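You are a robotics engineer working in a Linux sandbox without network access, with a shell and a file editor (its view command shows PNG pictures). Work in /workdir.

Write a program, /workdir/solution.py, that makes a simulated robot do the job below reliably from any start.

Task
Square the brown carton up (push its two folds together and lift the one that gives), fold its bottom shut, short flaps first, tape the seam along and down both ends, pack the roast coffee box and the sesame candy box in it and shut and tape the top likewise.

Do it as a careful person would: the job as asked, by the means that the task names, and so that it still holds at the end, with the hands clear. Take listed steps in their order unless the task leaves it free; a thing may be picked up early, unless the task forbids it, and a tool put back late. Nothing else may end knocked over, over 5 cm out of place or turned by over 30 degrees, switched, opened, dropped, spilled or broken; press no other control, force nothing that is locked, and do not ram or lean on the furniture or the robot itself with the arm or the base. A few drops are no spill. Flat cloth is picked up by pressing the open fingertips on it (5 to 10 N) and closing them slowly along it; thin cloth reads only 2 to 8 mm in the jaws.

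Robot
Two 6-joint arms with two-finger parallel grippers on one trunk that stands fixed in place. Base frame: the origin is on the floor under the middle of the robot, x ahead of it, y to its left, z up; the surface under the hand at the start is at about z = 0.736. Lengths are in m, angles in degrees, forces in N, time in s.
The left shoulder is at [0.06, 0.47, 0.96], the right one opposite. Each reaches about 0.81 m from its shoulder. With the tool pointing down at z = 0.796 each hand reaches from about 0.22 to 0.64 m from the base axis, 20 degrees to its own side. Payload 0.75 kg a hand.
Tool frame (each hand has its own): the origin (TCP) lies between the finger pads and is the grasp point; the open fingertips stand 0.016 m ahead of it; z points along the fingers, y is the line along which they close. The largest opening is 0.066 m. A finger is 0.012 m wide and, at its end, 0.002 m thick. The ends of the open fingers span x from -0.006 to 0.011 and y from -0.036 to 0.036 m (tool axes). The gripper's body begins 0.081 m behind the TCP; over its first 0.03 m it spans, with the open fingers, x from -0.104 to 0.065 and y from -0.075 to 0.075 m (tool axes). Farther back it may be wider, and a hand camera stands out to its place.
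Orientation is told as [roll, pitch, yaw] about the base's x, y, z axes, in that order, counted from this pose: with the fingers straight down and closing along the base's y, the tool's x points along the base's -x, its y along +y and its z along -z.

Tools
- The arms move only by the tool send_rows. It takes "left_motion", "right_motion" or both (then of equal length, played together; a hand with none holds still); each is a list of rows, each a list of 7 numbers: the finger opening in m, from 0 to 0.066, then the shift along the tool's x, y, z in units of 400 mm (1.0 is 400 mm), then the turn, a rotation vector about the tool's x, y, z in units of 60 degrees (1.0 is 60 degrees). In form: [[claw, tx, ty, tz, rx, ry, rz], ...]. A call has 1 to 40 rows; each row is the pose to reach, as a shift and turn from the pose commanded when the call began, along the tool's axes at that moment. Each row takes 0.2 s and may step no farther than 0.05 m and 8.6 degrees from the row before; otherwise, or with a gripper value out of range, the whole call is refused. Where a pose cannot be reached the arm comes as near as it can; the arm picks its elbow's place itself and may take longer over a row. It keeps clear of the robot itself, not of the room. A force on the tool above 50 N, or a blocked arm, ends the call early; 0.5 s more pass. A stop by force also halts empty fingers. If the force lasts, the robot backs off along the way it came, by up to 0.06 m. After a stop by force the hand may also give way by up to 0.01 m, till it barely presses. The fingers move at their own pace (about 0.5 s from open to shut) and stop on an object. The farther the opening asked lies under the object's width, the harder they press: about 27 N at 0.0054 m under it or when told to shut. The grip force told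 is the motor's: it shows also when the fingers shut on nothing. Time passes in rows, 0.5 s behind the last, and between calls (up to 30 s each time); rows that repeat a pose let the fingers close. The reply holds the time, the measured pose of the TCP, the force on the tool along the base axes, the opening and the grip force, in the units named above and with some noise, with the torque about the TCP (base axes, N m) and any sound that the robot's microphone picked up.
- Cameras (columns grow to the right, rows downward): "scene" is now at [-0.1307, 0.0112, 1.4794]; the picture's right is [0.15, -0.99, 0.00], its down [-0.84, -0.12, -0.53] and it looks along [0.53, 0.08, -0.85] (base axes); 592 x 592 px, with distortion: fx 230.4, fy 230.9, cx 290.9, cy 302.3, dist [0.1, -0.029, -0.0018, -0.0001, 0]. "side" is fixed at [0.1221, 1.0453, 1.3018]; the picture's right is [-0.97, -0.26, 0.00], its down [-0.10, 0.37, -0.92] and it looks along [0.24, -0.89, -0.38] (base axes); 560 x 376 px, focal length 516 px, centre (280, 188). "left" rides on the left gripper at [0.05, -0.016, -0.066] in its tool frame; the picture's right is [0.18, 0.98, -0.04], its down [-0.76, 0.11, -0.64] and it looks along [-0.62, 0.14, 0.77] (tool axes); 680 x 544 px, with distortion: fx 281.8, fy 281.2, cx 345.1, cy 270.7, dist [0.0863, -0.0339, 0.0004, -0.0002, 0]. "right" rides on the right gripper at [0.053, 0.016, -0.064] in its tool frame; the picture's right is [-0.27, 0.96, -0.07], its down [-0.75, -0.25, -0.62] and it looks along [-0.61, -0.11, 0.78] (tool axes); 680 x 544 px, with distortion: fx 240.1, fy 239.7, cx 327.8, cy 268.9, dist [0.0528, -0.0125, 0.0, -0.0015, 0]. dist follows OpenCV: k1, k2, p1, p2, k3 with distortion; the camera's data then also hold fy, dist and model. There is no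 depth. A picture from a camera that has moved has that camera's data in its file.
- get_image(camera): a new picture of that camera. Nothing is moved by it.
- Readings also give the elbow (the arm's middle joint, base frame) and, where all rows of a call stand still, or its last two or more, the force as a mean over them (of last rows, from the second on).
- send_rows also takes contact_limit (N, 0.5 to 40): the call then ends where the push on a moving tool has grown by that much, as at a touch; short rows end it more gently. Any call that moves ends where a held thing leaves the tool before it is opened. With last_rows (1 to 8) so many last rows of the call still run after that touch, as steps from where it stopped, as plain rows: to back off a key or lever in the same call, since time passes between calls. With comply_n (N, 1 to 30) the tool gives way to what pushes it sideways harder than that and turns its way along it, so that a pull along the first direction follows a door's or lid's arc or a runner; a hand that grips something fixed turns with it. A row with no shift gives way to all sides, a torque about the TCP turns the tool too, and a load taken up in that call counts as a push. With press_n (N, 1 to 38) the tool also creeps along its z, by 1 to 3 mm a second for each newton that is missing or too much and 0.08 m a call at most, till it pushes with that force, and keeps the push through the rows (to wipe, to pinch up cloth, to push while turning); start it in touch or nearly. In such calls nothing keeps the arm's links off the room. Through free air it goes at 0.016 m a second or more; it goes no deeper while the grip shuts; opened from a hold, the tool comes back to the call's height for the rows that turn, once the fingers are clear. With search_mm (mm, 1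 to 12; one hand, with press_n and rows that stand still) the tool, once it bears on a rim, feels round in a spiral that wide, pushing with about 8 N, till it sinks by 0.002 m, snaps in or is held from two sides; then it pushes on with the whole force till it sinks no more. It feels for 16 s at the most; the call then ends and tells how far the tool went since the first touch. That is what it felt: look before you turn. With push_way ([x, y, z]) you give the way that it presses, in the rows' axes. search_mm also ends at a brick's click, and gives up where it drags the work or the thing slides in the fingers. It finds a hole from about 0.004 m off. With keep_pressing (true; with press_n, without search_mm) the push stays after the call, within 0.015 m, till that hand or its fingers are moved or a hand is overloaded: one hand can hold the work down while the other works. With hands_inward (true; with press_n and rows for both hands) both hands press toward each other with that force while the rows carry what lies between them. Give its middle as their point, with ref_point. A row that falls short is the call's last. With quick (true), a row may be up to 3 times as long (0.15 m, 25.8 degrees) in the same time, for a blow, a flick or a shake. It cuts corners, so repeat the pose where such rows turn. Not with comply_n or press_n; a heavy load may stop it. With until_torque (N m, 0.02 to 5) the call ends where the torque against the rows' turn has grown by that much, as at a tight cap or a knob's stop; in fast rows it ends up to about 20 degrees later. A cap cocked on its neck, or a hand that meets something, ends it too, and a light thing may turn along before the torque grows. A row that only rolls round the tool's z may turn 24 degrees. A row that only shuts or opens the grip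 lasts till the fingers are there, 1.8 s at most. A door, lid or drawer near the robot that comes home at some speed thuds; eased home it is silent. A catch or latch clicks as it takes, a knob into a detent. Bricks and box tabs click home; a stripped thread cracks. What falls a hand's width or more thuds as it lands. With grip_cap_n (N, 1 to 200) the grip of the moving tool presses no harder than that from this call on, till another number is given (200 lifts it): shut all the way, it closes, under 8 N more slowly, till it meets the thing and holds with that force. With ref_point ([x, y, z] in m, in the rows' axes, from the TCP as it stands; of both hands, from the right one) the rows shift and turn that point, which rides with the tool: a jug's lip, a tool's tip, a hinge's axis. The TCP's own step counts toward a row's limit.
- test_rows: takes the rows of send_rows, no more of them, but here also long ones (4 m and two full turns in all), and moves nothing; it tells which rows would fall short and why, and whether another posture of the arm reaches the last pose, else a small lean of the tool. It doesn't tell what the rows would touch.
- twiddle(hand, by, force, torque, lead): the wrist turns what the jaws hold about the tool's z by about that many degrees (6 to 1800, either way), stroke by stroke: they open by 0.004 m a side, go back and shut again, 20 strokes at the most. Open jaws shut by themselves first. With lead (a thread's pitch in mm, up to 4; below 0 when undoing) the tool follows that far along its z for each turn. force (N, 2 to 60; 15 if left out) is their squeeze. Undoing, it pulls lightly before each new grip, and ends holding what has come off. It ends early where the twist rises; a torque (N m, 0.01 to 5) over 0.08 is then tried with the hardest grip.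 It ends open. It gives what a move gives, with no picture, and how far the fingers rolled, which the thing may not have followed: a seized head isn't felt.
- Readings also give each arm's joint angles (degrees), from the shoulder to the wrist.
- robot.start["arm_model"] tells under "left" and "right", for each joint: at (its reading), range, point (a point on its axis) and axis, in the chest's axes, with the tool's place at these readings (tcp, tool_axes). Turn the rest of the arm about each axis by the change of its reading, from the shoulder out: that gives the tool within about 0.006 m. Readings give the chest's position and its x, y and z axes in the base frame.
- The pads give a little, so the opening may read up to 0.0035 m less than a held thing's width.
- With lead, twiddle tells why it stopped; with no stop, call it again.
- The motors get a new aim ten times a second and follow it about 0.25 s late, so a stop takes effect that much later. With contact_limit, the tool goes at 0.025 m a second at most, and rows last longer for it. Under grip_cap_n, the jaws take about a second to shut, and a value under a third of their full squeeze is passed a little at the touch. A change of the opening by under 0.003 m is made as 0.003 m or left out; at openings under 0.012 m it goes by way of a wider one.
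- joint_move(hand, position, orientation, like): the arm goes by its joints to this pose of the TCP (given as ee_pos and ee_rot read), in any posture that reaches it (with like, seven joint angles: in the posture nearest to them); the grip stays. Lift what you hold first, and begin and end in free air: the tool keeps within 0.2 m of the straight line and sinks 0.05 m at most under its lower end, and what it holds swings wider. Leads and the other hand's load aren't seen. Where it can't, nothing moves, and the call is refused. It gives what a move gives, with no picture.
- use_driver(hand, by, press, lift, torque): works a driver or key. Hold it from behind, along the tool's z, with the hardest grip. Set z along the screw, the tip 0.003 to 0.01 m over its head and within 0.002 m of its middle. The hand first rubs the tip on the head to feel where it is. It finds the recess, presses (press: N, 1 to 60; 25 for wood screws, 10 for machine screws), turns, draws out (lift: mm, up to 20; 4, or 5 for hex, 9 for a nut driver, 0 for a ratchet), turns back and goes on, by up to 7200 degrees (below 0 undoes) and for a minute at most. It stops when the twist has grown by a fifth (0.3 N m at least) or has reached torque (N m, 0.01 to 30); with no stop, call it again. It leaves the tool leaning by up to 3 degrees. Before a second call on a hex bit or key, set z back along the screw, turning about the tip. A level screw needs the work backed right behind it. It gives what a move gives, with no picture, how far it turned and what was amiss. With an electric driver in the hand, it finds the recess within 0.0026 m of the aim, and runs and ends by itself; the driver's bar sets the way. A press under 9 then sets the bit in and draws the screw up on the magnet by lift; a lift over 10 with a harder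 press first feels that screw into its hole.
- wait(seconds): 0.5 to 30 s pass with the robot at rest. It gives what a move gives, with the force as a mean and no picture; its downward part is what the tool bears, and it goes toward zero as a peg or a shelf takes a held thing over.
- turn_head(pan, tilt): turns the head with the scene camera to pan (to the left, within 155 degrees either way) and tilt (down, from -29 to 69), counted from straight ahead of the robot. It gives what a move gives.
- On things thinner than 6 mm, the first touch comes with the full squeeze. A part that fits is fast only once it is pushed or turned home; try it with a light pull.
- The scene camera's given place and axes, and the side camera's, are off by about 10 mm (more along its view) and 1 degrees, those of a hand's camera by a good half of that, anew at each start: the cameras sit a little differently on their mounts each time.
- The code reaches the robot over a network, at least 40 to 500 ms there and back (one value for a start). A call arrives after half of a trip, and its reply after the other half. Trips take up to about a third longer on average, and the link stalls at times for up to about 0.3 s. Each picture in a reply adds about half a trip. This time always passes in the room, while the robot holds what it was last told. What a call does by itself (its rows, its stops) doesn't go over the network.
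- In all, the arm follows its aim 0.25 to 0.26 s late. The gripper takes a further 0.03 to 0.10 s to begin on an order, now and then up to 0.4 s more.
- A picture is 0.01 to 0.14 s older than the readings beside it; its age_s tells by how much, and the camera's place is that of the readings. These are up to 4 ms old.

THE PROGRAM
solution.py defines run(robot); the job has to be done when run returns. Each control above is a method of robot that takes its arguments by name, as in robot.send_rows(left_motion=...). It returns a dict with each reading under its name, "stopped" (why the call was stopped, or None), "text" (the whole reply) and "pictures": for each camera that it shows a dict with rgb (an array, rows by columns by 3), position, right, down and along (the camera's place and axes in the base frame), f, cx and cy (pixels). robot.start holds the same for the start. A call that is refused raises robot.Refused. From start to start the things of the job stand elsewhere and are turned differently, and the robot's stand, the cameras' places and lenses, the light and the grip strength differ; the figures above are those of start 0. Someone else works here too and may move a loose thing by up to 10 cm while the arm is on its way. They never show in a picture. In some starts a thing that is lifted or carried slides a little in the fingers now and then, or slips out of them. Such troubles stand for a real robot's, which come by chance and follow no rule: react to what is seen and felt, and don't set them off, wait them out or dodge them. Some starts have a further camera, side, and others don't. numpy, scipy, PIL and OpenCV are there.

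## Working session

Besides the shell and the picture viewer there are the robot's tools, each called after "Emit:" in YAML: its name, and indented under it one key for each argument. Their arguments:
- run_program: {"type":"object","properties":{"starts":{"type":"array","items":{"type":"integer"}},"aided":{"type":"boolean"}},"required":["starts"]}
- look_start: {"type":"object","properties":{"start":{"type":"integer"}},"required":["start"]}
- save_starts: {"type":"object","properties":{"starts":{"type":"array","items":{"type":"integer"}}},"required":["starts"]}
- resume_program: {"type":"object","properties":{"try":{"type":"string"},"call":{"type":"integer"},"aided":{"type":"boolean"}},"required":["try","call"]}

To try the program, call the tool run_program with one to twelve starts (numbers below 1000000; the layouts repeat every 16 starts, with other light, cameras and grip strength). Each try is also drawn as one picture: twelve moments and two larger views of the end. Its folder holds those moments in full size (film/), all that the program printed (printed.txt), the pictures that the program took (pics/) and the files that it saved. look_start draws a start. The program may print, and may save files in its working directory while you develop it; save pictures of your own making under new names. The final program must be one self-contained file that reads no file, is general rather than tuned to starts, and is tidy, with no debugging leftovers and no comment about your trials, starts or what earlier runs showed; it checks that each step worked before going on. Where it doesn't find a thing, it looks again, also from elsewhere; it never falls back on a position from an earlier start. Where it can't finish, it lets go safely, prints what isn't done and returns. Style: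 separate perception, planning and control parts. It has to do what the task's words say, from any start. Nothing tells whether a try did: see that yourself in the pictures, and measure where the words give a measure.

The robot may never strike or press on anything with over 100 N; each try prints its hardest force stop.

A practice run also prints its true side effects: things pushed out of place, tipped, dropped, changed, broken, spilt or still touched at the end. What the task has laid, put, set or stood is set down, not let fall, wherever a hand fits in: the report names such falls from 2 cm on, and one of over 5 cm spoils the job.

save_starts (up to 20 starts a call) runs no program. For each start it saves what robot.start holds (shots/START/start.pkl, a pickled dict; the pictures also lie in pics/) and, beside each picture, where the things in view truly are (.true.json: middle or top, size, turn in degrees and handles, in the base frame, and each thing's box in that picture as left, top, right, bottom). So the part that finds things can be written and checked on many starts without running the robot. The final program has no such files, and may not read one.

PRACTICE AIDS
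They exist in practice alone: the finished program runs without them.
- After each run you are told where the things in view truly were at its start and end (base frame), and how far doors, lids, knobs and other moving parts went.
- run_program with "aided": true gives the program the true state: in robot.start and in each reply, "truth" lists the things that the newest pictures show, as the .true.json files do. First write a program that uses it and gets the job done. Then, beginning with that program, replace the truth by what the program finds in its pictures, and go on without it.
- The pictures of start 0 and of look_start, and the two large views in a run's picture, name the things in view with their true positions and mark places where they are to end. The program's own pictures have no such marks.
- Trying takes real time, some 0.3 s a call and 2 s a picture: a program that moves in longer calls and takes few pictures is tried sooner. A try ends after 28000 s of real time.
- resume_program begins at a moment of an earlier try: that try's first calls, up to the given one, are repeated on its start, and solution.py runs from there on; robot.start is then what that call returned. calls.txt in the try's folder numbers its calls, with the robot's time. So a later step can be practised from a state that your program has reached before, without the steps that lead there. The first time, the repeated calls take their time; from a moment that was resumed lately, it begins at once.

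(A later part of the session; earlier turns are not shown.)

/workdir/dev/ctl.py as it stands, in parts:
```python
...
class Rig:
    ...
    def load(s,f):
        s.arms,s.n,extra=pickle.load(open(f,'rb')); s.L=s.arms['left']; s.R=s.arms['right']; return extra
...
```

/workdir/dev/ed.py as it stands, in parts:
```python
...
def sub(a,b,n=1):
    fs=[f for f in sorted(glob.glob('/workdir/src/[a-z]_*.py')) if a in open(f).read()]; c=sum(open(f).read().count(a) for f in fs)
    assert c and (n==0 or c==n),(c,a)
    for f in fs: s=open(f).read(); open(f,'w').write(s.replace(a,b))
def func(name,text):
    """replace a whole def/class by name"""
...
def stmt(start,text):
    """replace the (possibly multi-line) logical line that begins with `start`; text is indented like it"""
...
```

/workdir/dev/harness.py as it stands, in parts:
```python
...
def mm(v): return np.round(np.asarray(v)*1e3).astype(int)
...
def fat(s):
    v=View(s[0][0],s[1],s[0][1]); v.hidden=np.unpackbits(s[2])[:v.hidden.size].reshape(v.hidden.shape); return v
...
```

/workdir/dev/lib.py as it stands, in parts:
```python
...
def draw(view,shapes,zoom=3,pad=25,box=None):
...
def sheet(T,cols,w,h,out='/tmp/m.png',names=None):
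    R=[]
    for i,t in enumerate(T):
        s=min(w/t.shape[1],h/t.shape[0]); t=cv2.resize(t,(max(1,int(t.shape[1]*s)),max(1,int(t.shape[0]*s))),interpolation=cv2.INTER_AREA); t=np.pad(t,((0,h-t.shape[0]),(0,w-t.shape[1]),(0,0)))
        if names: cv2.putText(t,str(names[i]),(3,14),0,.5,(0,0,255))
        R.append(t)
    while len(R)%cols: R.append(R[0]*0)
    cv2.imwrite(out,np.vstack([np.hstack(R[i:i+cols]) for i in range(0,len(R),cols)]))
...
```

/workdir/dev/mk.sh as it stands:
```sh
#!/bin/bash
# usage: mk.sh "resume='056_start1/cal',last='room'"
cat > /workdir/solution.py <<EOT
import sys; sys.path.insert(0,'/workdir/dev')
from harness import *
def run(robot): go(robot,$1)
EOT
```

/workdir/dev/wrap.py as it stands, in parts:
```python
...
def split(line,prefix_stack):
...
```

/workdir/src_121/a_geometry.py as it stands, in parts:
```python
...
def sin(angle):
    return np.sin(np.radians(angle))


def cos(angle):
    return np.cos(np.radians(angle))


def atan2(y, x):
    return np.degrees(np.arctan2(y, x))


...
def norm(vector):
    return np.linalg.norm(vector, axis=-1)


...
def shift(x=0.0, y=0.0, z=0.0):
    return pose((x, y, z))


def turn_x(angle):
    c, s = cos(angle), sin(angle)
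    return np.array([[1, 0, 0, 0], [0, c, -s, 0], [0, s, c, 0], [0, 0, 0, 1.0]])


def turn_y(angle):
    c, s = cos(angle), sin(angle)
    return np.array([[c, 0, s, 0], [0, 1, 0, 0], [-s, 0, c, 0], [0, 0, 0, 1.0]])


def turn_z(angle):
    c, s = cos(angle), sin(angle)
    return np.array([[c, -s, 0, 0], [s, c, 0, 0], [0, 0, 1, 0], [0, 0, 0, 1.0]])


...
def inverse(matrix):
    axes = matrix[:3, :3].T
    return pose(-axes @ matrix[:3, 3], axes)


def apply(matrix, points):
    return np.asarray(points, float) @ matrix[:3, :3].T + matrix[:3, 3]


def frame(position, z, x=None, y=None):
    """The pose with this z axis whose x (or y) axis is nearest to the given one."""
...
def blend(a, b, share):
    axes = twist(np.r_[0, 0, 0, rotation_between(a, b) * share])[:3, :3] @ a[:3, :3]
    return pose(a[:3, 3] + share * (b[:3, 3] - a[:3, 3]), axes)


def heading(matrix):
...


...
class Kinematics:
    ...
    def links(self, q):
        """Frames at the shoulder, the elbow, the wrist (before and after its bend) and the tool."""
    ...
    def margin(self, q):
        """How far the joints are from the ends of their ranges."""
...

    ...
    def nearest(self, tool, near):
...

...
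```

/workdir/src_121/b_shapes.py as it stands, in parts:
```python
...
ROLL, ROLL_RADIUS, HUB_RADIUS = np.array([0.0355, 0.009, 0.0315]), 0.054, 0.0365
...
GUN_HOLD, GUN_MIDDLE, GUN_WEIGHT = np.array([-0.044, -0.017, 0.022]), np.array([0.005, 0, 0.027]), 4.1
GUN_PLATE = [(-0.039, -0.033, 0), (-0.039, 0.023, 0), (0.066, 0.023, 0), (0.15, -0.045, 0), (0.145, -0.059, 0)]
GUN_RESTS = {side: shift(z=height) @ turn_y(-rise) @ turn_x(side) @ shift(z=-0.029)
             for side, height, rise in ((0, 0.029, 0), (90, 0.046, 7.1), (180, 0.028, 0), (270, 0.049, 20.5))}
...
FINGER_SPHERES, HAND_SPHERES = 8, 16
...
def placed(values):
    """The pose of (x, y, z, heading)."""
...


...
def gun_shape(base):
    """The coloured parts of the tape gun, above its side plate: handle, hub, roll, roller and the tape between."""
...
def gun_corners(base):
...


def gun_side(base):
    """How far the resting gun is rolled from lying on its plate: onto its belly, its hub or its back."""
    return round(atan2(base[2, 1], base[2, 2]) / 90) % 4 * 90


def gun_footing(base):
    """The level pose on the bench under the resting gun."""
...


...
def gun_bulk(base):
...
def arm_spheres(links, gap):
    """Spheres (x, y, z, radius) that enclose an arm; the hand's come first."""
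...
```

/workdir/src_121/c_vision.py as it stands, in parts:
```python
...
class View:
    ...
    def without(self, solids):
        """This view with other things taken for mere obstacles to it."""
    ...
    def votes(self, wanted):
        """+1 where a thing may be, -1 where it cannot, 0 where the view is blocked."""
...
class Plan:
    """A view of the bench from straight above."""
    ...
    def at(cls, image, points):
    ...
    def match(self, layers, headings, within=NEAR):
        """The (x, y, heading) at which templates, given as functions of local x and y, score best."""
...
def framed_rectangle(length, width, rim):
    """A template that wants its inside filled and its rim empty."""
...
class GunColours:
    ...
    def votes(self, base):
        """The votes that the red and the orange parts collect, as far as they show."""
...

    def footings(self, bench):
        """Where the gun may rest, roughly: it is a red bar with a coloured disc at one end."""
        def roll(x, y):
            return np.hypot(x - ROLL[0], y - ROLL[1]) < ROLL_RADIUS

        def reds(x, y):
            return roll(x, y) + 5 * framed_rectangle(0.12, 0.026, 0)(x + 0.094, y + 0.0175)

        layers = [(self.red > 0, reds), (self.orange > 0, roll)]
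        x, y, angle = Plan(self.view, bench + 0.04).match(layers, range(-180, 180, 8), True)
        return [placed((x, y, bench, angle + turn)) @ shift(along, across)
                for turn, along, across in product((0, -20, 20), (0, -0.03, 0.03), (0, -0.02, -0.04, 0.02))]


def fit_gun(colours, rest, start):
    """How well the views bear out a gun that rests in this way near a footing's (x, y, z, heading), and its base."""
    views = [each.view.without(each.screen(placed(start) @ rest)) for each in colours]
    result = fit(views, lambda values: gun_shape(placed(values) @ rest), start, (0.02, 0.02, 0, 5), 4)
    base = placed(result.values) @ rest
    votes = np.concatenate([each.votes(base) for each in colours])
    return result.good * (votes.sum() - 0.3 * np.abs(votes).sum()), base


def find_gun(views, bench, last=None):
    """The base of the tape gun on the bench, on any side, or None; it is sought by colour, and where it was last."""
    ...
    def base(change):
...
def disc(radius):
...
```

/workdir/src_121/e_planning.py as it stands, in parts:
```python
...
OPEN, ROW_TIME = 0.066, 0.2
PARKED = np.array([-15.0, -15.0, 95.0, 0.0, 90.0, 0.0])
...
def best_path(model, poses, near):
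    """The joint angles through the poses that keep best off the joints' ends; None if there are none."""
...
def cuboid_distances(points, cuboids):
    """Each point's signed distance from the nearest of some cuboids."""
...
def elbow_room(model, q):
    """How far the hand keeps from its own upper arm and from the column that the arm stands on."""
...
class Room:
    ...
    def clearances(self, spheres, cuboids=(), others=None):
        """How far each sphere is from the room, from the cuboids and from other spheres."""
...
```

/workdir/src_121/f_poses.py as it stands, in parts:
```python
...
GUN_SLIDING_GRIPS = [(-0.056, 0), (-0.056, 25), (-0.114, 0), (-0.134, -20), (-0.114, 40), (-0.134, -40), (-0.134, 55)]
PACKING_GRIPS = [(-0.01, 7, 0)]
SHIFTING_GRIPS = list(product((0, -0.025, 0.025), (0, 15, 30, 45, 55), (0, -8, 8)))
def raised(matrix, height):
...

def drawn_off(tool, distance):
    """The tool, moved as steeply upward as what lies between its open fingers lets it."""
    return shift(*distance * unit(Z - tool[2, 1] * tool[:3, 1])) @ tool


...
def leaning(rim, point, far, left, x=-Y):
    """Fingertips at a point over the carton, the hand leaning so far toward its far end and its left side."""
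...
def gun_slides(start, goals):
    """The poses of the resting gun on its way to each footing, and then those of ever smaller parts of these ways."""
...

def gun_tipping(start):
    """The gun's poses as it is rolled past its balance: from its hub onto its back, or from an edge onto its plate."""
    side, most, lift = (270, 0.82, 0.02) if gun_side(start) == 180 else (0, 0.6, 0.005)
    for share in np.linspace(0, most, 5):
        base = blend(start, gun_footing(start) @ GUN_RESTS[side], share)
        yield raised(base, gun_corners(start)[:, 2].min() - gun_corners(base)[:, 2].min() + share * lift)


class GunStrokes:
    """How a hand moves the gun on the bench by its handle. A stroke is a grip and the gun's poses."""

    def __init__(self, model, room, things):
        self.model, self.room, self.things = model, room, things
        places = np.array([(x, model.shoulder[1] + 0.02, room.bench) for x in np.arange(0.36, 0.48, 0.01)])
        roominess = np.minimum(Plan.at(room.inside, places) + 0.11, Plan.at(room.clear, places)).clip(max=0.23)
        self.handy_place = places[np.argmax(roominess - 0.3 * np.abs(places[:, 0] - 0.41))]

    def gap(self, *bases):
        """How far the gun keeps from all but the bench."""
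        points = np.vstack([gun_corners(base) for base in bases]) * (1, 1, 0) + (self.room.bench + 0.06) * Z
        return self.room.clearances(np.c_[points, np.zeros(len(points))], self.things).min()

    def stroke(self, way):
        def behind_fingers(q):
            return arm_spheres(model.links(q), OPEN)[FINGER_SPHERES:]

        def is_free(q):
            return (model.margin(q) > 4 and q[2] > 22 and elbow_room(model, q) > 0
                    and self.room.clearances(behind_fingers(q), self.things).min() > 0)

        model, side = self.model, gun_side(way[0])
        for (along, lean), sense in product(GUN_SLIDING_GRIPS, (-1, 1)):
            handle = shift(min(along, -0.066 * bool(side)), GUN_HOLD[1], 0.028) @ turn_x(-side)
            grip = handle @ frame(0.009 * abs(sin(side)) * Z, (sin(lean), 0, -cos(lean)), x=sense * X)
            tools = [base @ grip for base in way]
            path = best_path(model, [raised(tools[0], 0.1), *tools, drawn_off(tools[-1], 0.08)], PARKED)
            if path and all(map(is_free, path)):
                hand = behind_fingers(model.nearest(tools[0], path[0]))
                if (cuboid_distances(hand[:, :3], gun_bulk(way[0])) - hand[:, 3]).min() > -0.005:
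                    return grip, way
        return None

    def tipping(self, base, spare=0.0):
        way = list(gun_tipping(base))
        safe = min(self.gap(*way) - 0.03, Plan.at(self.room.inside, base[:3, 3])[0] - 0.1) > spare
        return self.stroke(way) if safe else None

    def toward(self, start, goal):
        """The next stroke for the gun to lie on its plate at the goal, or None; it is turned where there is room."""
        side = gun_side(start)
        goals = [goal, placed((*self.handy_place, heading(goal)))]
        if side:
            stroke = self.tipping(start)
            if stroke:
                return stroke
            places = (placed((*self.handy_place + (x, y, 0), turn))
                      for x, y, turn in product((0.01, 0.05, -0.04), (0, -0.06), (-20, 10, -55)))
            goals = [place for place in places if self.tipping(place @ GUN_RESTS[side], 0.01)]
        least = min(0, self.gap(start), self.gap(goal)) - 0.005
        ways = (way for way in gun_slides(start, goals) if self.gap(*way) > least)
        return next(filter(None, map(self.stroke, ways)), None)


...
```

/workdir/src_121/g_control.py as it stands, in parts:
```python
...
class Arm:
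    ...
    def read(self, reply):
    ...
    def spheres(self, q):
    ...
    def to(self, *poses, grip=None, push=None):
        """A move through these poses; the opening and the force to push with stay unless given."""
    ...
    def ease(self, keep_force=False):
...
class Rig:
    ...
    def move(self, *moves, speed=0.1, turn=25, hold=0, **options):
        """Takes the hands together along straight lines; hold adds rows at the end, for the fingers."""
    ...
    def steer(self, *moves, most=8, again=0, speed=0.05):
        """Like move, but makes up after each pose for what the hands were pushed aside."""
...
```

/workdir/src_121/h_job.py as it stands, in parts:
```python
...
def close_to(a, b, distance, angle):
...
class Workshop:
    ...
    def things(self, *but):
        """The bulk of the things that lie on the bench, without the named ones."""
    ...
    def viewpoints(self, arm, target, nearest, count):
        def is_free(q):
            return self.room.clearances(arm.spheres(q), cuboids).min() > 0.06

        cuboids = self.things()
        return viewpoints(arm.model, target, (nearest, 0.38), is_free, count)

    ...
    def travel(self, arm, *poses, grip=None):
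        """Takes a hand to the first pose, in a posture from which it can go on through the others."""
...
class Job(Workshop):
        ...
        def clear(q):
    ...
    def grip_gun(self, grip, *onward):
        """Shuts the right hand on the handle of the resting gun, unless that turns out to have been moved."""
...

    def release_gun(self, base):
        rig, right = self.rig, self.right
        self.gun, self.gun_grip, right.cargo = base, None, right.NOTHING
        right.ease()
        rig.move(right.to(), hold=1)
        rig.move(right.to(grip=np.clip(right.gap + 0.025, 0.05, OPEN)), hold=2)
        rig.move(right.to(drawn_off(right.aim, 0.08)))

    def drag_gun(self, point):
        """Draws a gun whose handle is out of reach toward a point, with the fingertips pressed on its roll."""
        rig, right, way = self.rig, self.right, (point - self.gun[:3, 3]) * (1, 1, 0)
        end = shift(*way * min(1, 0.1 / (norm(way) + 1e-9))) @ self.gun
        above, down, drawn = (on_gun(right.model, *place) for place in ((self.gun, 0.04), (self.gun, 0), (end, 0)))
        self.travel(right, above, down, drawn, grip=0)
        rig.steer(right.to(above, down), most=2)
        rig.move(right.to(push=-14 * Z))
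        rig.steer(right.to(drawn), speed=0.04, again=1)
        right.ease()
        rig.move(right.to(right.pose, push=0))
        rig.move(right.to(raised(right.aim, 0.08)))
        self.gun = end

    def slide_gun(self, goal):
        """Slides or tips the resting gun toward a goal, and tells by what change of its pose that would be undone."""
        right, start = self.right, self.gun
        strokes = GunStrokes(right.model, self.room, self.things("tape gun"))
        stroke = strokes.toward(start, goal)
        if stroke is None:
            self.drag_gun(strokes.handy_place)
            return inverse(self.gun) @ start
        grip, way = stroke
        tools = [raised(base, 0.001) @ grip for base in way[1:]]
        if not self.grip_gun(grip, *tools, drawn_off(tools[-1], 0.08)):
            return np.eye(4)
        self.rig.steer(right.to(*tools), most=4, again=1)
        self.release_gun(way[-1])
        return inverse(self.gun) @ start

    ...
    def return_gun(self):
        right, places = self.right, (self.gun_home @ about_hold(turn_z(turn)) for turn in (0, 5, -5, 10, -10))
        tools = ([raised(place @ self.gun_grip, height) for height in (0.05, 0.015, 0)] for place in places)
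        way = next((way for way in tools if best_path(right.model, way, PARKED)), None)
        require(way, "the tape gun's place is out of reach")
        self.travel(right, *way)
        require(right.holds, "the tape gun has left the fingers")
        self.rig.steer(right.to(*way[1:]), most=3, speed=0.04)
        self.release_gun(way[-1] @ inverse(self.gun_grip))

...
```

View /tmp/m.png

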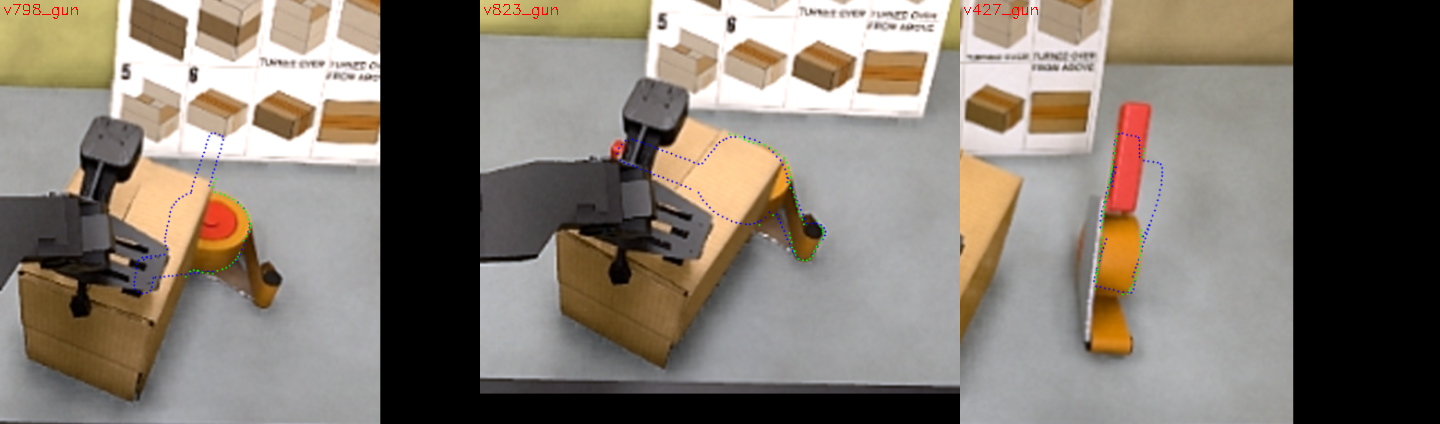

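```bash
cd /workdir/dev && cat gunreg.py gunmap.py ed.py && python3 - <<'E'
from harness import *
for f in ('121_start94/v427_gun','121_start90/v608_gun','121_start90/v581_gun','121_start88/v478_gun'):
    d=pickle.load(open(f'/workdir/runs/{f}.pkl','rb')); t=d['truth'].get('red tape gun')
    if not t: print(f,'none'); continue
    c,h=apply(d['A'],t['centre']),apply(d['A'],t['handles'][0]); print(f,c[2]-d['bench'],h[2]-d['bench'],norm(h-c),np.degrees(np.arcsin((h-c)[2]/norm(h-c))),t)
E
```

```text
"""new find_gun against the one in src_119: python3 gunreg.py views|survey"""
from gunsides import *
OLD={}
for f in sorted(glob.glob('/workdir/src_119/[a-c]_*.py')): exec(open(f).read(),OLD)
def cmp(tag,views,bench,last,t=None):
    R.clear(); a,b=OLD['find_gun'](views,bench,last),find_gun(views,bench,last)
    if a is None or b is None:
        if a is not b: print(tag,'old',a is not None and placing(a),'new',b is not None and (gun_side(b),placing(b)),R)
        return
    d=norm(apply(a,GUN_HOLD)-apply(b,GUN_HOLD)); D.append(d)
    if d>.003 or gun_side(b): print(tag,gun_side(b),mm(d),R,t is not None and [mm(apply(x,(-.094,-.017,.029))-t) for x in(a,b)])
D=[]
if sys.argv[1]=='views':
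    for r in sorted(glob.glob('/workdir/runs/*')):
        if int(r.split('/')[-1][:3])<88: continue
        last=None
        for f in sorted(glob.glob(r+'/v[0-9][0-9][0-9]_gun.pkl')):
            try: d=pickle.load(open(f,'rb'))
            except Exception as e: continue
            t=d['truth'].get('red tape gun'); t=apply(d['A'],t['handles'][0]) if t and d['A'] is not None else None
            cmp(f[14:],[fat(v).without(d['things']) for v in d['views']],d['bench'],last,t); last=d['result']
else:
    for r in sorted(glob.glob('/workdir/runs/*')):
        if int(r.split('/')[-1][:3]) not in(88,92,94,102,110,111,112,114,119): continue
        f=[f for f in sorted(glob.glob(r+'/pics/*_scene.png')) if abs(json.load(open(f[:-3]+'json'))['along'][1])<.03 and not f.endswith('000_scene.png')][0]
        v=told(f); flat=find_flat_carton([v],BENCH_HEIGHT,.015)
        if flat is not None: cmp(f[14:],[v.without(flat_shape(flat))],flat[2,3],None)
print(len(D),mm(np.percentile(D,(50,90,99))))
"""kinematic dry run of the gun's recovery from random landings"""
from harness import *
import glob,collections
rng=np.random.default_rng(1); S={}
for f in sorted(glob.glob('/workdir/runs/*/fold.pkl')+glob.glob('/workdir/runs/*/fold2.pkl')):
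    if int(f[14:17])>=88: S[int(re.search(r'start(\d+)',f)[1])%16,f.endswith('2.pkl')]=f[14:-4]
N=int(sys.argv[1]); part=int(sys.argv[2]); C=collections.Counter()
for (k,top),r in sorted(S.items()):
    if top!=part: continue
    J=state(r); home=J.gun; b=J.room.bench; m=J.right.model; P=GunStrokes(m,J.room,J.things('tape gun'))
    place=next(gun_places(m,home,GUN_GRIP,7))
    if not close_to(place,home,.001,1):
        place=next(gun_places(m,home,GUN_GRIP,15),place); print(k,'first slide',[s is not None and close_to(s[1][-1],g,.001,.5) for s,g in((P.toward(home,place),place),(P.toward(place,home),home))]); home=place
    for side in GUN_RESTS:
        for i in range(N):
            while True:
                v=(rng.uniform(.36,.68),rng.uniform(-.68,-.2),b,rng.uniform(-180,180)); g=placed(v)@GUN_RESTS[side]
                if P.gap(g)>-.005 and Plan.at(J.room.inside,g[:3,3])[0]>.04: break
            s=''; t=time.time()
            for n in range(10):
                if close_to(g,home,.02,13): break
                st=P.toward(g,home); sd=gun_side(g)
                if st is None:
                    w=(P.handy_place-g[:3,3])*(1,1,0); w=shift(*w*min(1,.1/(norm(w)+1e-9))); d=on_gun(m,g,0)
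                    if not best_path(m,[on_gun(m,g,.04),d,w@d],PARKED): s+='X'; break
                    g=w@g; s+='d'
                elif abs(st[1][-1][2,2]-g[2,2])>.1:
                    g=gun_footing(g)@shift(y=.025 if sd==90 else -.02)@GUN_RESTS[270 if sd==180 else 0]; s+='T'
                else: g=st[1][-1]; s+='s'
            ok=close_to(g,home,.02,13); C[side,ok]+=1; C['n',side]+=len(s)
            if not ok or len(s)>6: print(k,side,np.round(v,2),s,ok,placing(gun_footing(g)).round(2),'home',placing(home).round(2),f'{time.time()-t:.0f}s',flush=True)
print(sorted(C.items(),key=str))
import glob
def sub(a,b,n=1):
    fs=[f for f in sorted(glob.glob('/workdir/src/[a-z]_*.py')) if a in open(f).read()]; c=sum(open(f).read().count(a) for f in fs)
    assert c and (n==0 or c==n),(c,a)
    for f in fs: s=open(f).read(); open(f,'w').write(s.replace(a,b))
def func(name,text):
    """replace a whole def/class by name"""
    import re
    hits=[]
    for f in sorted(glob.glob('/workdir/src/[a-z]_*.py')):
        L=open(f).read().split('\n')
        hits+=[(f,i) for i,l in enumerate(L) if re.match(r'\s*(def|class) '+name+r'\b',l) and len(l)-len(l.lstrip())<=4]
    assert len(hits)==1,(name,hits)
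    f,i=hits[0]; L=open(f).read().split('\n'); ind=len(L[i])-len(L[i].lstrip()); j=i+1
    while j<len(L) and (not L[j].strip() or len(L[j])-len(L[j].lstrip())>ind): j+=1
    if text:
        while not L[j-1].strip(): j-=1
    open(f,'w').write('\n'.join(L[:i]+(text.strip('\n').split('\n') if text else [])+L[j:]))

def stmt(start,text):
    """replace the (possibly multi-line) logical line that begins with `start`; text is indented like it"""
    hits=[(f,i) for f in sorted(glob.glob('/workdir/src/[a-z]_*.py')) for i,l in enumerate(open(f).read().split('\n')) if l.strip().startswith(start)]
    assert len(hits)==1,(start,hits)
    f,i=hits[0]; L=open(f).read().split('\n'); ind=L[i][:len(L[i])-len(L[i].lstrip())]; j=i; d=0
    while True:
        d+=sum(map(L[j].count,'([{'))-sum(map(L[j].count,')]}')); j+=1
        if d<=0: break
    open(f,'w').write('\n'.join(L[:i]+[ind+l if l else '' for l in text.split('\n')]+L[j:]))
121_start94/v427_gun 0.08690597221216412 0.1679059722121642 0.09428679653058539 59.21355909465675 {'name': 'red tape gun', 'centre': [0.462, -0.331, 0.823], 'size': [0.307, 0.125, 0.058], 'yaw': 175.0, 'tilt': 90, 'foot_top_z': [0.667, 0.979], 'handles': [[0.51, -0.336, 0.904]]}
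121_start90/v608_gun none
121_start90/v581_gun 0.028000000000000025 0.02200000000000002 0.09520504188329519 -3.613281847696412 {'name': 'red tape gun', 'centre': [0.419, -0.449, 0.772], 'size': [0.307, 0.125, 0.058], 'yaw': -19.0, 'tilt': 176, 'foot_top_z': [0.732, 0.813], 'handles': [[0.337, -0.401, 0.766]]}
121_start88/v478_gun 0.049000000000000044 0.03200000000000003 0.09557196241576296 -10.246092540159493 {'name': 'red tape gun', 'centre': [0.351, -0.44, 0.78], 'size': [0.307, 0.125, 0.058], 'yaw': 45.0, 'tilt': 90, 'foot_top_z': [0.667, 0.894], 'handles': [[0.285, -0.507, 0.763]]}
```

```bash
cd /workdir/dev && python3 - <<'E'
from ed import *
stmt('GUN_RESTS = {','''GUN_RESTS = {side: shift(z=height) @ turn_y(-rise) @ turn_x(roll) @ shift(z=-0.029) for side, height, rise, roll in (
    ("plate", 0.029, 0, 0), ("belly", 0.046, 7.1, 90), ("hub", 0.028, 3.7, 180), ("back", 0.049, 20.5, 270),
    ("nose", 0.087, -49, 270))}''')
func('gun_side','''
def gun_side(base):
    """What the gun rests on."""
    return max(GUN_RESTS, key=lambda side: GUN_RESTS[side][2, :3] @ base[2, :3])
''')
func('drawn_off','')
sub('''PACKING_GRIPS = [''','''GUN_TIPPINGS = {"hub": ("back", 0.85, 0.02), "nose": ("back", 0.7, 0.005),
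                "back": ("plate", 0.6, 0.005), "belly": ("plate", 0.6, 0.005)}
PACKING_GRIPS = [''')
func('gun_tipping','''
def gun_tipping(start):
    """The gun's poses as it is turned past its balance and lifted a little, and its pose once it has settled."""
    side, most, lift = GUN_TIPPINGS[gun_side(start)]
    end, bench = gun_footing(start) @ GUN_RESTS[side], gun_corners(start)[:, 2].min()
    way = {share: blend(start, end, share) for share in np.linspace(0, most, 5)}
    return [raised(base, bench - gun_corners(base)[:, 2].min() + share * lift) for share, base in way.items()], end


def handle_grip(base, along, lean, sense):
    """The tool's pose on the handle of the resting gun, from above."""
    roll = atan2(base[2, 1], base[2, 2])
    handle = shift(along if gun_side(base) == "plate" else min(along, -0.066), GUN_HOLD[1], 0.028) @ turn_x(-roll)
    return handle @ frame(0.009 * abs(sin(roll)) * Z, (sin(lean), 0, -cos(lean)), x=sense * X)


def on_roll(model, base, aside):
    """Shut fingertips on top of the resting gun's roll, the hand leaning toward its shoulder and so far aside."""
    top = apply(base, ROLL) + ROLL_RADIUS * Z
    if gun_side(base) in ("plate", "hub"):
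        top = apply(base, ROLL - (0.02, 0.002, 0.0035)) + 0.028 * Z
    x, y, _ = model.shoulder - top
    lean = np.interp(np.hypot(x, y), (0.42, 0.62), (10, 36))
    return leaning(placed((*top, atan2(y, x))), 0.005 * Z, lean, aside, x=X)


@dataclass
class Stroke:
    """A move of the gun by its handle: the grip, the hand's poses with the gun and on leaving it, and the gun's end."""

    grip: np.ndarray
    tools: list
    exits: list
    end: np.ndarray
''')
func('on_gun','')
func('GunStrokes','''
class GunStrokes:
    """How a hand moves the gun about on the bench."""

    def __init__(self, model, room, things):
        self.model, self.room, self.things = model, room, things
        places = np.array([(x, model.shoulder[1] + 0.02, room.bench) for x in np.arange(0.36, 0.48, 0.01)])
        roominess = np.minimum(Plan.at(room.inside, places) + 0.11, Plan.at(room.clear, places)).clip(max=0.23)
        self.handy_place = places[np.argmax(roominess - 0.3 * np.abs(places[:, 0] - 0.41))]

    def gap(self, *bases):
        """How far the gun keeps from all but the bench."""
        points = np.vstack([gun_corners(base) for base in bases]) * (1, 1, 0) + (self.room.bench + 0.06) * Z
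        return self.room.clearances(np.c_[points, np.zeros(len(points))], self.things).min()

    def behind_fingers(self, q):
        return arm_spheres(self.model.links(q), OPEN)[FINGER_SPHERES:]

    def is_free(self, q):
        return (self.model.margin(q) > 4 and q[2] > 22 and elbow_room(self.model, q) > 0
                and self.room.clearances(self.behind_fingers(q), self.things).min() > 0)

    def stroke(self, way, end):
        for (along, lean), sense in product(GUN_SLIDING_GRIPS, (-1, 1)):
            grip, last = handle_grip(way[0], along, lean, sense), end @ handle_grip(end, along, lean, sense)
            (first, *tools), exits = (base @ grip for base in way), [last, raised(last, 0.08)]
            path = best_path(self.model, [raised(first, 0.1), first, *tools, *exits], PARKED)
            if path and all(map(self.is_free, path)):
                hand = self.behind_fingers(self.model.nearest(first, path[0]))
                if (cuboid_distances(hand[:, :3], gun_bulk(way[0])) - hand[:, 3]).min() > -0.005:
                    return Stroke(grip, [raised(tool, 0.001) for tool in tools], exits, end)
        return None

    def tipping(self, base, spare=0.0):
        way, end = gun_tipping(base)
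        safe = min(self.gap(*way) - 0.03, Plan.at(self.room.inside, base[:3, 3])[0] - 0.1) > spare
        return self.stroke(way, end) if safe else None

    def toward(self, start, goal):
        """The next stroke for the gun to lie on its plate at the goal, or None; it is turned where there is room."""
        side = gun_side(start)
        goals = [goal, placed((*self.handy_place, heading(goal)))]
        if side != "plate":
            stroke = self.tipping(start)
            if stroke:
                return stroke
            places = (placed((*self.handy_place + (x, y, 0), turn))
                      for x, y, turn in product((0.01, 0.05, -0.04), (0, -0.06), (-20, 10, -55)))
            goals = [place for place in places if self.tipping(place @ GUN_RESTS[side], 0.01)]
        least = min(0, self.gap(start), self.gap(goal)) - 0.005
        ways = (way for way in gun_slides(start, goals) if self.gap(*way) > least)
        return next(filter(None, (self.stroke(way, way[-1]) for way in ways)), None)

    def drag(self, start):
        """The hand's poses for drawing the gun toward the handy place by its roll, and the gun's pose after that."""
        def tools(aside):
            down = on_roll(self.model, start, aside)
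            return [raised(down, 0.04), down, on_roll(self.model, end, aside)]

        def roominess(aside):
            path = best_path(self.model, tools(aside), PARKED) or []
            gaps = [self.room.clearances(self.behind_fingers(q), self.things).min() for q in path]
            return min(0.005, min(gaps, default=-np.inf))

        way = (self.handy_place - start[:3, 3]) * (1, 1, 0)
        end = shift(*way * min(1, 0.1 / (norm(way) + 1e-9))) @ start
        return tools(max((0, 20, -20, 35, -35), key=roominess)), end
''')
func('release_gun','''
    def release_gun(self, base, *exits):
        rig, right = self.rig, self.right
        self.gun, self.gun_grip, right.cargo = base, None, right.NOTHING
        right.ease()
        rig.move(right.to(), hold=1)
        rig.move(right.to(grip=0.05 if close_to(right.aim, exits[-1], 1, 5) and right.gap < 0.03 else OPEN), hold=2)
        rig.move(right.to(*exits))
''')
func('drag_gun','''
    def drag_gun(self, tools, end):
        """Draws a gun whose handle is out of reach nearer, with the fingertips pressed on its roll."""
        rig, right, (above, down, drawn) = self.rig, self.right, tools
        self.travel(right, *tools, grip=0)
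        rig.steer(right.to(above, down), most=2)
        rig.move(right.to(push=-14 * Z))
        rig.steer(right.to(drawn), speed=0.04, again=1)
        right.ease()
        rig.move(right.to(right.pose, push=0))
        rig.move(right.to(raised(right.aim, 0.08)))
        self.gun = end
''')
func('slide_gun','''
    def slide_gun(self, goal):
        """Slides or tips the resting gun toward a goal, and tells by what change of its pose that would be undone."""
        right, start = self.right, self.gun
        strokes = GunStrokes(right.model, self.room, self.things("tape gun"))
        stroke = strokes.toward(start, goal)
        if stroke is None:
            self.drag_gun(*strokes.drag(start))
        elif self.grip_gun(stroke.grip, *stroke.tools, *stroke.exits):
            self.rig.steer(right.to(*stroke.tools), most=4, again=1)
            self.release_gun(stroke.end, *stroke.exits)
        else:
            return np.eye(4)
        return inverse(self.gun) @ start
''')
sub('self.release_gun(way[-1] @ inverse(self.gun_grip))','self.release_gun(way[-1] @ inverse(self.gun_grip), raised(way[-1], 0.08))')
sub('range(-180, 180, 8), True)','range(-180, 180, 8), Plan.GRID[1] < 0.3)')
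E
grep -n "drawn_off\|gun_side\|GUN_RESTS" ../src/*.py | cut -c1-150; cat gunsides.py; grep -n "def blend" -A8 ../src/a_geometry.py
```

```text
../src/b_shapes.py:22:GUN_RESTS = {side: shift(z=height) @ turn_y(-rise) @ turn_x(roll) @ shift(z=-0.029) for side, height, rise, roll in (
../src/b_shapes.py:149:def gun_side(base):
../src/b_shapes.py:151:    return max(GUN_RESTS, key=lambda side: GUN_RESTS[side][2, :3] @ base[2, :3])
../src/b_shapes.py:156:    return base @ inverse(GUN_RESTS[gun_side(base)])
../src/c_vision.py:369:    for rest in GUN_RESTS.values():
../src/c_vision.py:373:        fits.append(fit_gun(colours, GUN_RESTS[gun_side(last)], (x, y, bench, angle)))
../src/f_poses.py:190:    here, rest = placing(gun_footing(start)), GUN_RESTS[gun_side(start)]
../src/f_poses.py:200:    side, most, lift = GUN_TIPPINGS[gun_side(start)]
../src/f_poses.py:201:    end, bench = gun_footing(start) @ GUN_RESTS[side], gun_corners(start)[:, 2].min()
../src/f_poses.py:209:    handle = shift(along if gun_side(base) == "plate" else min(along, -0.066), GUN_HOLD[1], 0.028) @ turn_x(-roll)
../src/f_poses.py:216:    if gun_side(base) in ("plate", "hub"):
../src/f_poses.py:272:        side = gun_side(start)
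../src/f_poses.py:280:            goals = [place for place in places if self.tipping(place @ GUN_RESTS[side], 0.01)]
"""find_gun on the pictures of guns that landed on another side"""
from harness import *
import glob
def told(f):
    p=json.load(open(f[:-3]+'json')); p['rgb']=cv2.imread(f)[...,::-1]; v=View(p,told_camera(p)); v.hide(np.zeros((0,4))); return v
F=lib.fit_gun; R=[]
def f2(c,r,s): o=F(c,r,s); R.append(f'{gun_side(r)}:{o[0]:.0f}/{LAST[-1].support:.2f}/{LAST[-1].points}'); return o
lib.fit_gun=f2
if __name__=='__main__':
    T=[]
    for r,bench,up in(('119_start238',.736,90),('119_start239',.745,90),('115_start233',.738,90),('092_start49',.743,0)):
        for f in sorted(glob.glob(f'/workdir/runs/{r}/pics/*_scene.png'))[-3:]+sorted(glob.glob(f'/workdir/runs/{r}/pics/*_right.png'))[-2:]:
            v=told(f); c=Carton(placed((.385,-.06,0,-25)),90,SHUT,up).resting(bench); c=find_carton([v],[c],SHUT_SPREAD,bench) or c
            v=v.without(c.shape()); R.clear(); t=time.time(); g=find_gun([v],bench)
            print(f[14:],R,g is not None and (gun_side(g),placing(gun_footing(g))),f'{time.time()-t:.1f}s')
            T.append(draw(v,[gun_shape(g)] if g is not None else [],3 if 'scene' in f else 1))
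    sheet(T,5,330,240)
105:def blend(a, b, share):
106-    axes = twist(np.r_[0, 0, 0, rotation_between(a, b) * share])[:3, :3] @ a[:3, :3]
107-    return pose(a[:3, 3] + share * (b[:3, 3] - a[:3, 3]), axes)
108-
109-
110-def heading(matrix):
111-    return atan2(matrix[1, 0], matrix[0, 0])
112-
113-
```

```bash
cd /workdir/dev && python3 - <<'E'
from ed import *
func('release_gun','''
    def release_gun(self, base, opening, *exits):
        rig, right = self.rig, self.right
        self.gun, self.gun_grip, right.cargo = base, None, right.NOTHING
        right.ease()
        rig.move(right.to(), hold=1)
        rig.move(right.to(grip=opening), hold=2)
        rig.move(right.to(*exits))
''')
sub('self.release_gun(stroke.end, *stroke.exits)','self.release_gun(stroke.end, OPEN, *stroke.exits)')
sub('inverse(self.gun_grip), raised(way[-1], 0.08))','inverse(self.gun_grip), 0.05, raised(way[-1], 0.08))')
func('footings','''
    def footings(self, bench):
        """Where the gun may rest, roughly: where a red bar ends in a coloured disc, or any way round that disc."""
        def roll(x, y):
            return np.hypot(x - ROLL[0], y - ROLL[1]) < ROLL_RADIUS

        def reds(x, y):
            return roll(x, y) + 5 * framed_rectangle(0.12, 0.026, 0)(x + 0.094, y + 0.0175)

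        plan, layers = Plan(self.view, bench + 0.04), [(self.red > 0, reds), (self.orange > 0, roll)]
        x, y, angle = plan.match(layers, range(-180, 180, 8), Plan.GRID[1] < 0.3)
        by_bar = [placed((x, y, bench, angle + turn)) @ shift(along, across)
                  for turn, along, across in product((0, -20, 20), (0, -0.03, 0.03), (0, -0.02, -0.04, 0.02))]
        x, y, _ = plan.match(layers[1:], [0], np.hypot(Plan.GRID[0] - x, Plan.GRID[1] - y) < 0.25) + ROLL
        return by_bar + [placed((x, y, bench, turn)) @ shift(-0.025) for turn in range(0, 360, 12)]
''')
E
cat > guntrue.py <<'E'
"""find_gun against the truth on the saved views of runs >= N"""
from gunsides import *
import collections
F2=lib.fit_gun; SH=[]
def f3(c,r,s):
    o=F2(c,r,s); v=[e.votes(o[1]) for e in c]; SH.append((o[0],[round(float((x>0).mean()),2) if len(x) else 0 for x in v],round(float((np.concatenate(v)>0).mean()),2),round(LAST[-1].support,2))); return o
lib.fit_gun=f3
T=[];N=[];C=collections.Counter(); low=[]
for r in sorted(glob.glob('/workdir/runs/*')):
    if int(r.split('/')[-1][:3])<int(sys.argv[1]): continue
    last=None; prev=None
    for f in sorted(glob.glob(r+'/v[0-9]*_gun.pkl'),key=lambda f:int(re.search(r'v(\d+)_',f)[1])):
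        if 'held' in f: continue
        try: d=pickle.load(open(f,'rb'))
        except Exception: continue
        t=d['truth'].get('red tape gun')
        if not t or d['A'] is None: last=d['result']; continue
        h,c=apply(d['A'],t['handles'][0]),apply(d['A'],t['centre']); key=(len(d['views']),*mm(h)//3)
        if key==prev: continue
        prev=key; R.clear(); SH.clear(); V=[fat(v).without(d['things']) for v in d['views']]; g=find_gun(V,d['bench'],last if len(V)>1 else None); last=d['result']
        e=9 if g is None else max(norm(apply(g,(-.094,-.017,.029))-h),norm(apply(g,(0,0,.029))-c)); C[e<.015]+=1; b=max(SH,key=lambda s:s[0])
        if e>=.015:
            print(f[14:],mm(c),t['tilt'],g is not None and gun_side(g),mm(e),b[1:],R); T.append(draw(V[0],[gun_shape(g)] if g is not None else [],3)); N.append(f[18:-8])
        else: low.append((b[2],b[1],b[3],f[14:-8]))
print(C); [print(x) for x in sorted(low)[:12]]
if T: sheet(T[:15],5,300,240,names=N)
E
time python3 guntrue.py 88
```

```text
120_start233/v633_gun.pkl [ 439 -219  784] 90 back 15 ([0.44, 0.81], 0.8, 0.81) ['plate:0/0.10/11', 'belly:0/0.37/59', 'hub:0/0.24/36', 'back:15000/0.81/127', 'nose:-0/0.29/48', 'back:14942/0.81/128']
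120_start233/v1073_gun.pkl [ 539 -428  764] 180 False 9000 ([0.47, 0.22], 0.23, 0.26) ['plate:-0/0.26/58', 'belly:-0/0.11/23', 'hub:-906/0.56/96', 'back:-0/0.19/42', 'nose:-0/0.24/39', 'hub:-896/0.55/93']
120_start233/v1090_gun.pkl [ 417 -448  762] 176 hub 234 ([0.14], 0.14, 0.59) ['plate:-0/0.49/26', 'belly:-0/0.35/12', 'hub:26/0.59/16', 'back:-0/0.30/9', 'nose:-0/0.19/17']
121_start86/v408_gun.pkl [ 458 -444  757] 176 False 9000 ([0.23], 0.23, 0.42) ['plate:-297/0.72/33', 'belly:0/0.42/11', 'hub:-0/0.39/19', 'back:-0/0.33/13', 'nose:-0/0.32/13']
121_start88/v798_gun.pkl [ 521 -168  759] 0 plate 175 ([0.32], 0.32, 0.51) ['plate:134/0.51/28', 'belly:0/0.00/0', 'hub:0/0.00/0', 'back:-0/0.31/19', 'nose:-0/0.47/28']
Counter({np.True_: 431, np.False_: 5})
(0.39, [0.39], 1.0, '121_start83/v318')
(0.43, [0.43], 1.0, '094_start63/v297')
(0.45, [0.81, 0.43], 0.94, '121_start88/v748')
(0.48, [0.79, 0.46], 0.9, '110_start89/v425')
(0.52, [0.52], 0.97, '120_start233/v629')
(0.53, [0.53], 0.99, '120_start233/v708')
(0.53, [0.74, 0.52], 0.89, '094_start63/v323')
(0.53, [0.8, 0.51], 0.91, '110_start89/v356')
(0.54, [0.54], 0.97, '120_start233/v980')
(0.56, [0.72, 0.55], 0.89, '121_start88/v397')
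(0.57, [0.8, 0.56], 0.92, '110_start89/v649')
(0.58, [0.52, 0.59], 0.95, '115_start233/v675')
real	7m54.314s
user	7m53.154s
sys	0m2.817s
```

View /tmp/m.png

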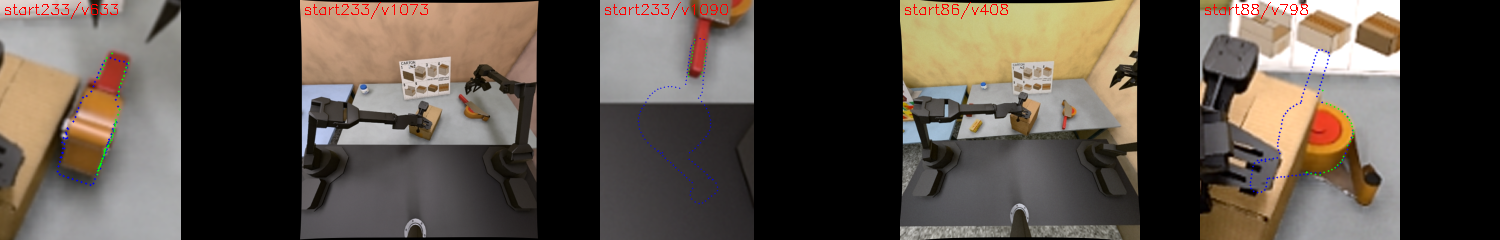

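```bash
cd /workdir/dev && python3 - <<'E'
from ed import *
sub('("hub", 0.028, 3.7, 180)','("hub", 0.028, 2, 180)')
stmt('by_bar = [','''bars = [placed((x, y, bench, angle)) @ end for end in (np.eye(4), placed((-0.188, -0.035, 0, 180)))]
by_bar = [bar @ turn_z(turn) @ shift(along, across) for bar, turn, along, across
          in product(bars, (0, -20, 20), (0, -0.03, 0.03), (0, -0.02, -0.04, 0.02))]''')
stmt('return result.good * (votes.sum()','''plausible = result.good and result.support * (votes > 0).sum() > 0.22 * len(votes)
return plausible * (votes.sum() - 0.3 * np.abs(votes).sum()), base''')
E
sed -i "s/if int(r.split('\/')\[-1\]\[:3\])<int(sys.argv\[1\]): continue/if not int(sys.argv[1])<=int(r.split('\/')[-1][:3])<=int(sys.argv[2]): continue/" guntrue.py
(python3 guntrue.py 88 115 > /tmp/g1.txt &  python3 guntrue.py 116 121 > /tmp/g2.txt; wait); cat /tmp/g1.txt /tmp/g2.txt | cut -c1-250
```

```text
Counter({np.True_: 273})
(0.43, [0.43], 1.0, '094_start63/v297')
(0.48, [0.79, 0.46], 0.9, '110_start89/v425')
(0.53, [0.74, 0.52], 0.89, '094_start63/v323')
(0.53, [0.8, 0.51], 0.91, '110_start89/v356')
(0.57, [0.8, 0.56], 0.92, '110_start89/v649')
(0.58, [0.52, 0.59], 0.95, '115_start233/v675')
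(0.58, [0.79, 0.57], 0.83, '094_start73/v298')
(0.58, [0.79, 0.57], 0.88, '088_start57/v281')
(0.63, [0.78, 0.62], 0.87, '088_start57/v538')
(0.64, [0.77, 0.64], 0.86, '094_start73/v560')
(0.66, [0.76, 0.66], 0.91, '102_start79/v285')
(0.66, [0.78, 0.66], 0.89, '115_start233/v356')
120_start233/v633_gun.pkl [ 439 -219  784] 90 back 15 ([0.44, 0.81], 0.8, 0.81) ['plate:0/0.10/11', 'belly:0/0.37/59', 'hub:0/0.24/37', 'back:15000/0.81/127', 'nose:-0/0.29/48', 'back:14942/0.81/128']
121_start88/v798_gun.pkl [ 521 -168  759] 0 False 9000 ([0.32], 0.32, 0.51) ['plate:0/0.51/28', 'belly:0/0.00/0', 'hub:-0/0.35/18', 'back:-0/0.31/19', 'nose:-0/0.47/28']
Counter({np.True_: 161, np.False_: 2})
(0.39, [0.39], 1.0, '121_start83/v318')
(0.45, [0.81, 0.43], 0.94, '121_start88/v748')
(0.52, [0.52], 0.97, '120_start233/v629')
(0.53, [0.53], 0.99, '120_start233/v708')
(0.54, [0.54], 0.97, '120_start233/v980')
(0.56, [0.72, 0.55], 0.85, '121_start88/v397')
(0.58, [0.58], 0.98, '120_start233/v1181')
(0.59, [0.59], 0.95, '120_start233/v824')
(0.59, [0.7, 0.58], 0.84, '120_start233/v790')
(0.6, [0.6], 0.96, '120_start233/v902')
(0.61, [0.61], 0.96, '121_start86/v408')
(0.61, [0.61], 0.98, '120_start233/v1090')
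```

```bash
cd /workdir/dev && python3 - <<'E'
from ed import *
func('viewpoints_','') if 0 else None
sub('''            return self.room.clearances(arm.spheres(q), cuboids).min() > 0.06

        cuboids = self.things()
''','''            return self.room.clearances(arm.spheres(q), cuboids, other.spheres(other.q)).min() > 0.06

        cuboids, other = self.things(), self.rig.other(arm)
''')
s=open('gunreg.py').read().replace('or gun_side(b):',"or gun_side(b)!='plate':"); open('gunreg.py','w').write(s)
s=open('gunmap.py').read()
a=s.index("                if st is None:"); b=s.index("            ok=close_to")
s=s[:a]+'''                if st is None:
                    tools,e=P.drag(g)
                    if not best_path(m,tools,PARKED): s+='X'; break
                    g=e; s+='d'
                elif gun_side(st.end)!=sd:
                    g=gun_footing(g)@shift(y=dict(belly=.025,nose=0).get(sd,-.02))@GUN_RESTS[gun_side(st.end)]; s+='T'
                else: g=st.end; s+='s'
'''+s[b:]
s=s.replace('close_to(s[1][-1],','close_to(s.end,'); open('gunmap.py','w').write(s)
E
(timeout 560 python3 gunreg.py survey > /tmp/g1.txt 2>&1 & timeout 560 python3 gunmap.py 2 0 > /tmp/g2.txt 2>&1; wait); cat /tmp/g1.txt /tmp/g2.txt | cut -c1-250
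```

```text
100 [0 0 0]
5 first slide [np.True_, np.True_]
8 first slide [np.True_, np.True_]
[(('back', np.True_), 32), (('belly', np.True_), 32), (('hub', np.True_), 32), (('n', 'back'), 88), (('n', 'belly'), 85), (('n', 'hub'), 130), (('n', 'nose'), 121), (('n', 'plate'), 37), (('nose', np.True_), 32), (('plate', np.True_), 32)]
```

```bash
cd /workdir && dev/mk.sh "last='fold',extra=gun_drops(5,0,False)" && cat solution.py
```

```text
import sys; sys.path.insert(0,'/workdir/dev')
from harness import *
def run(robot): go(robot,last='fold',extra=gun_drops(5,0,False))
```

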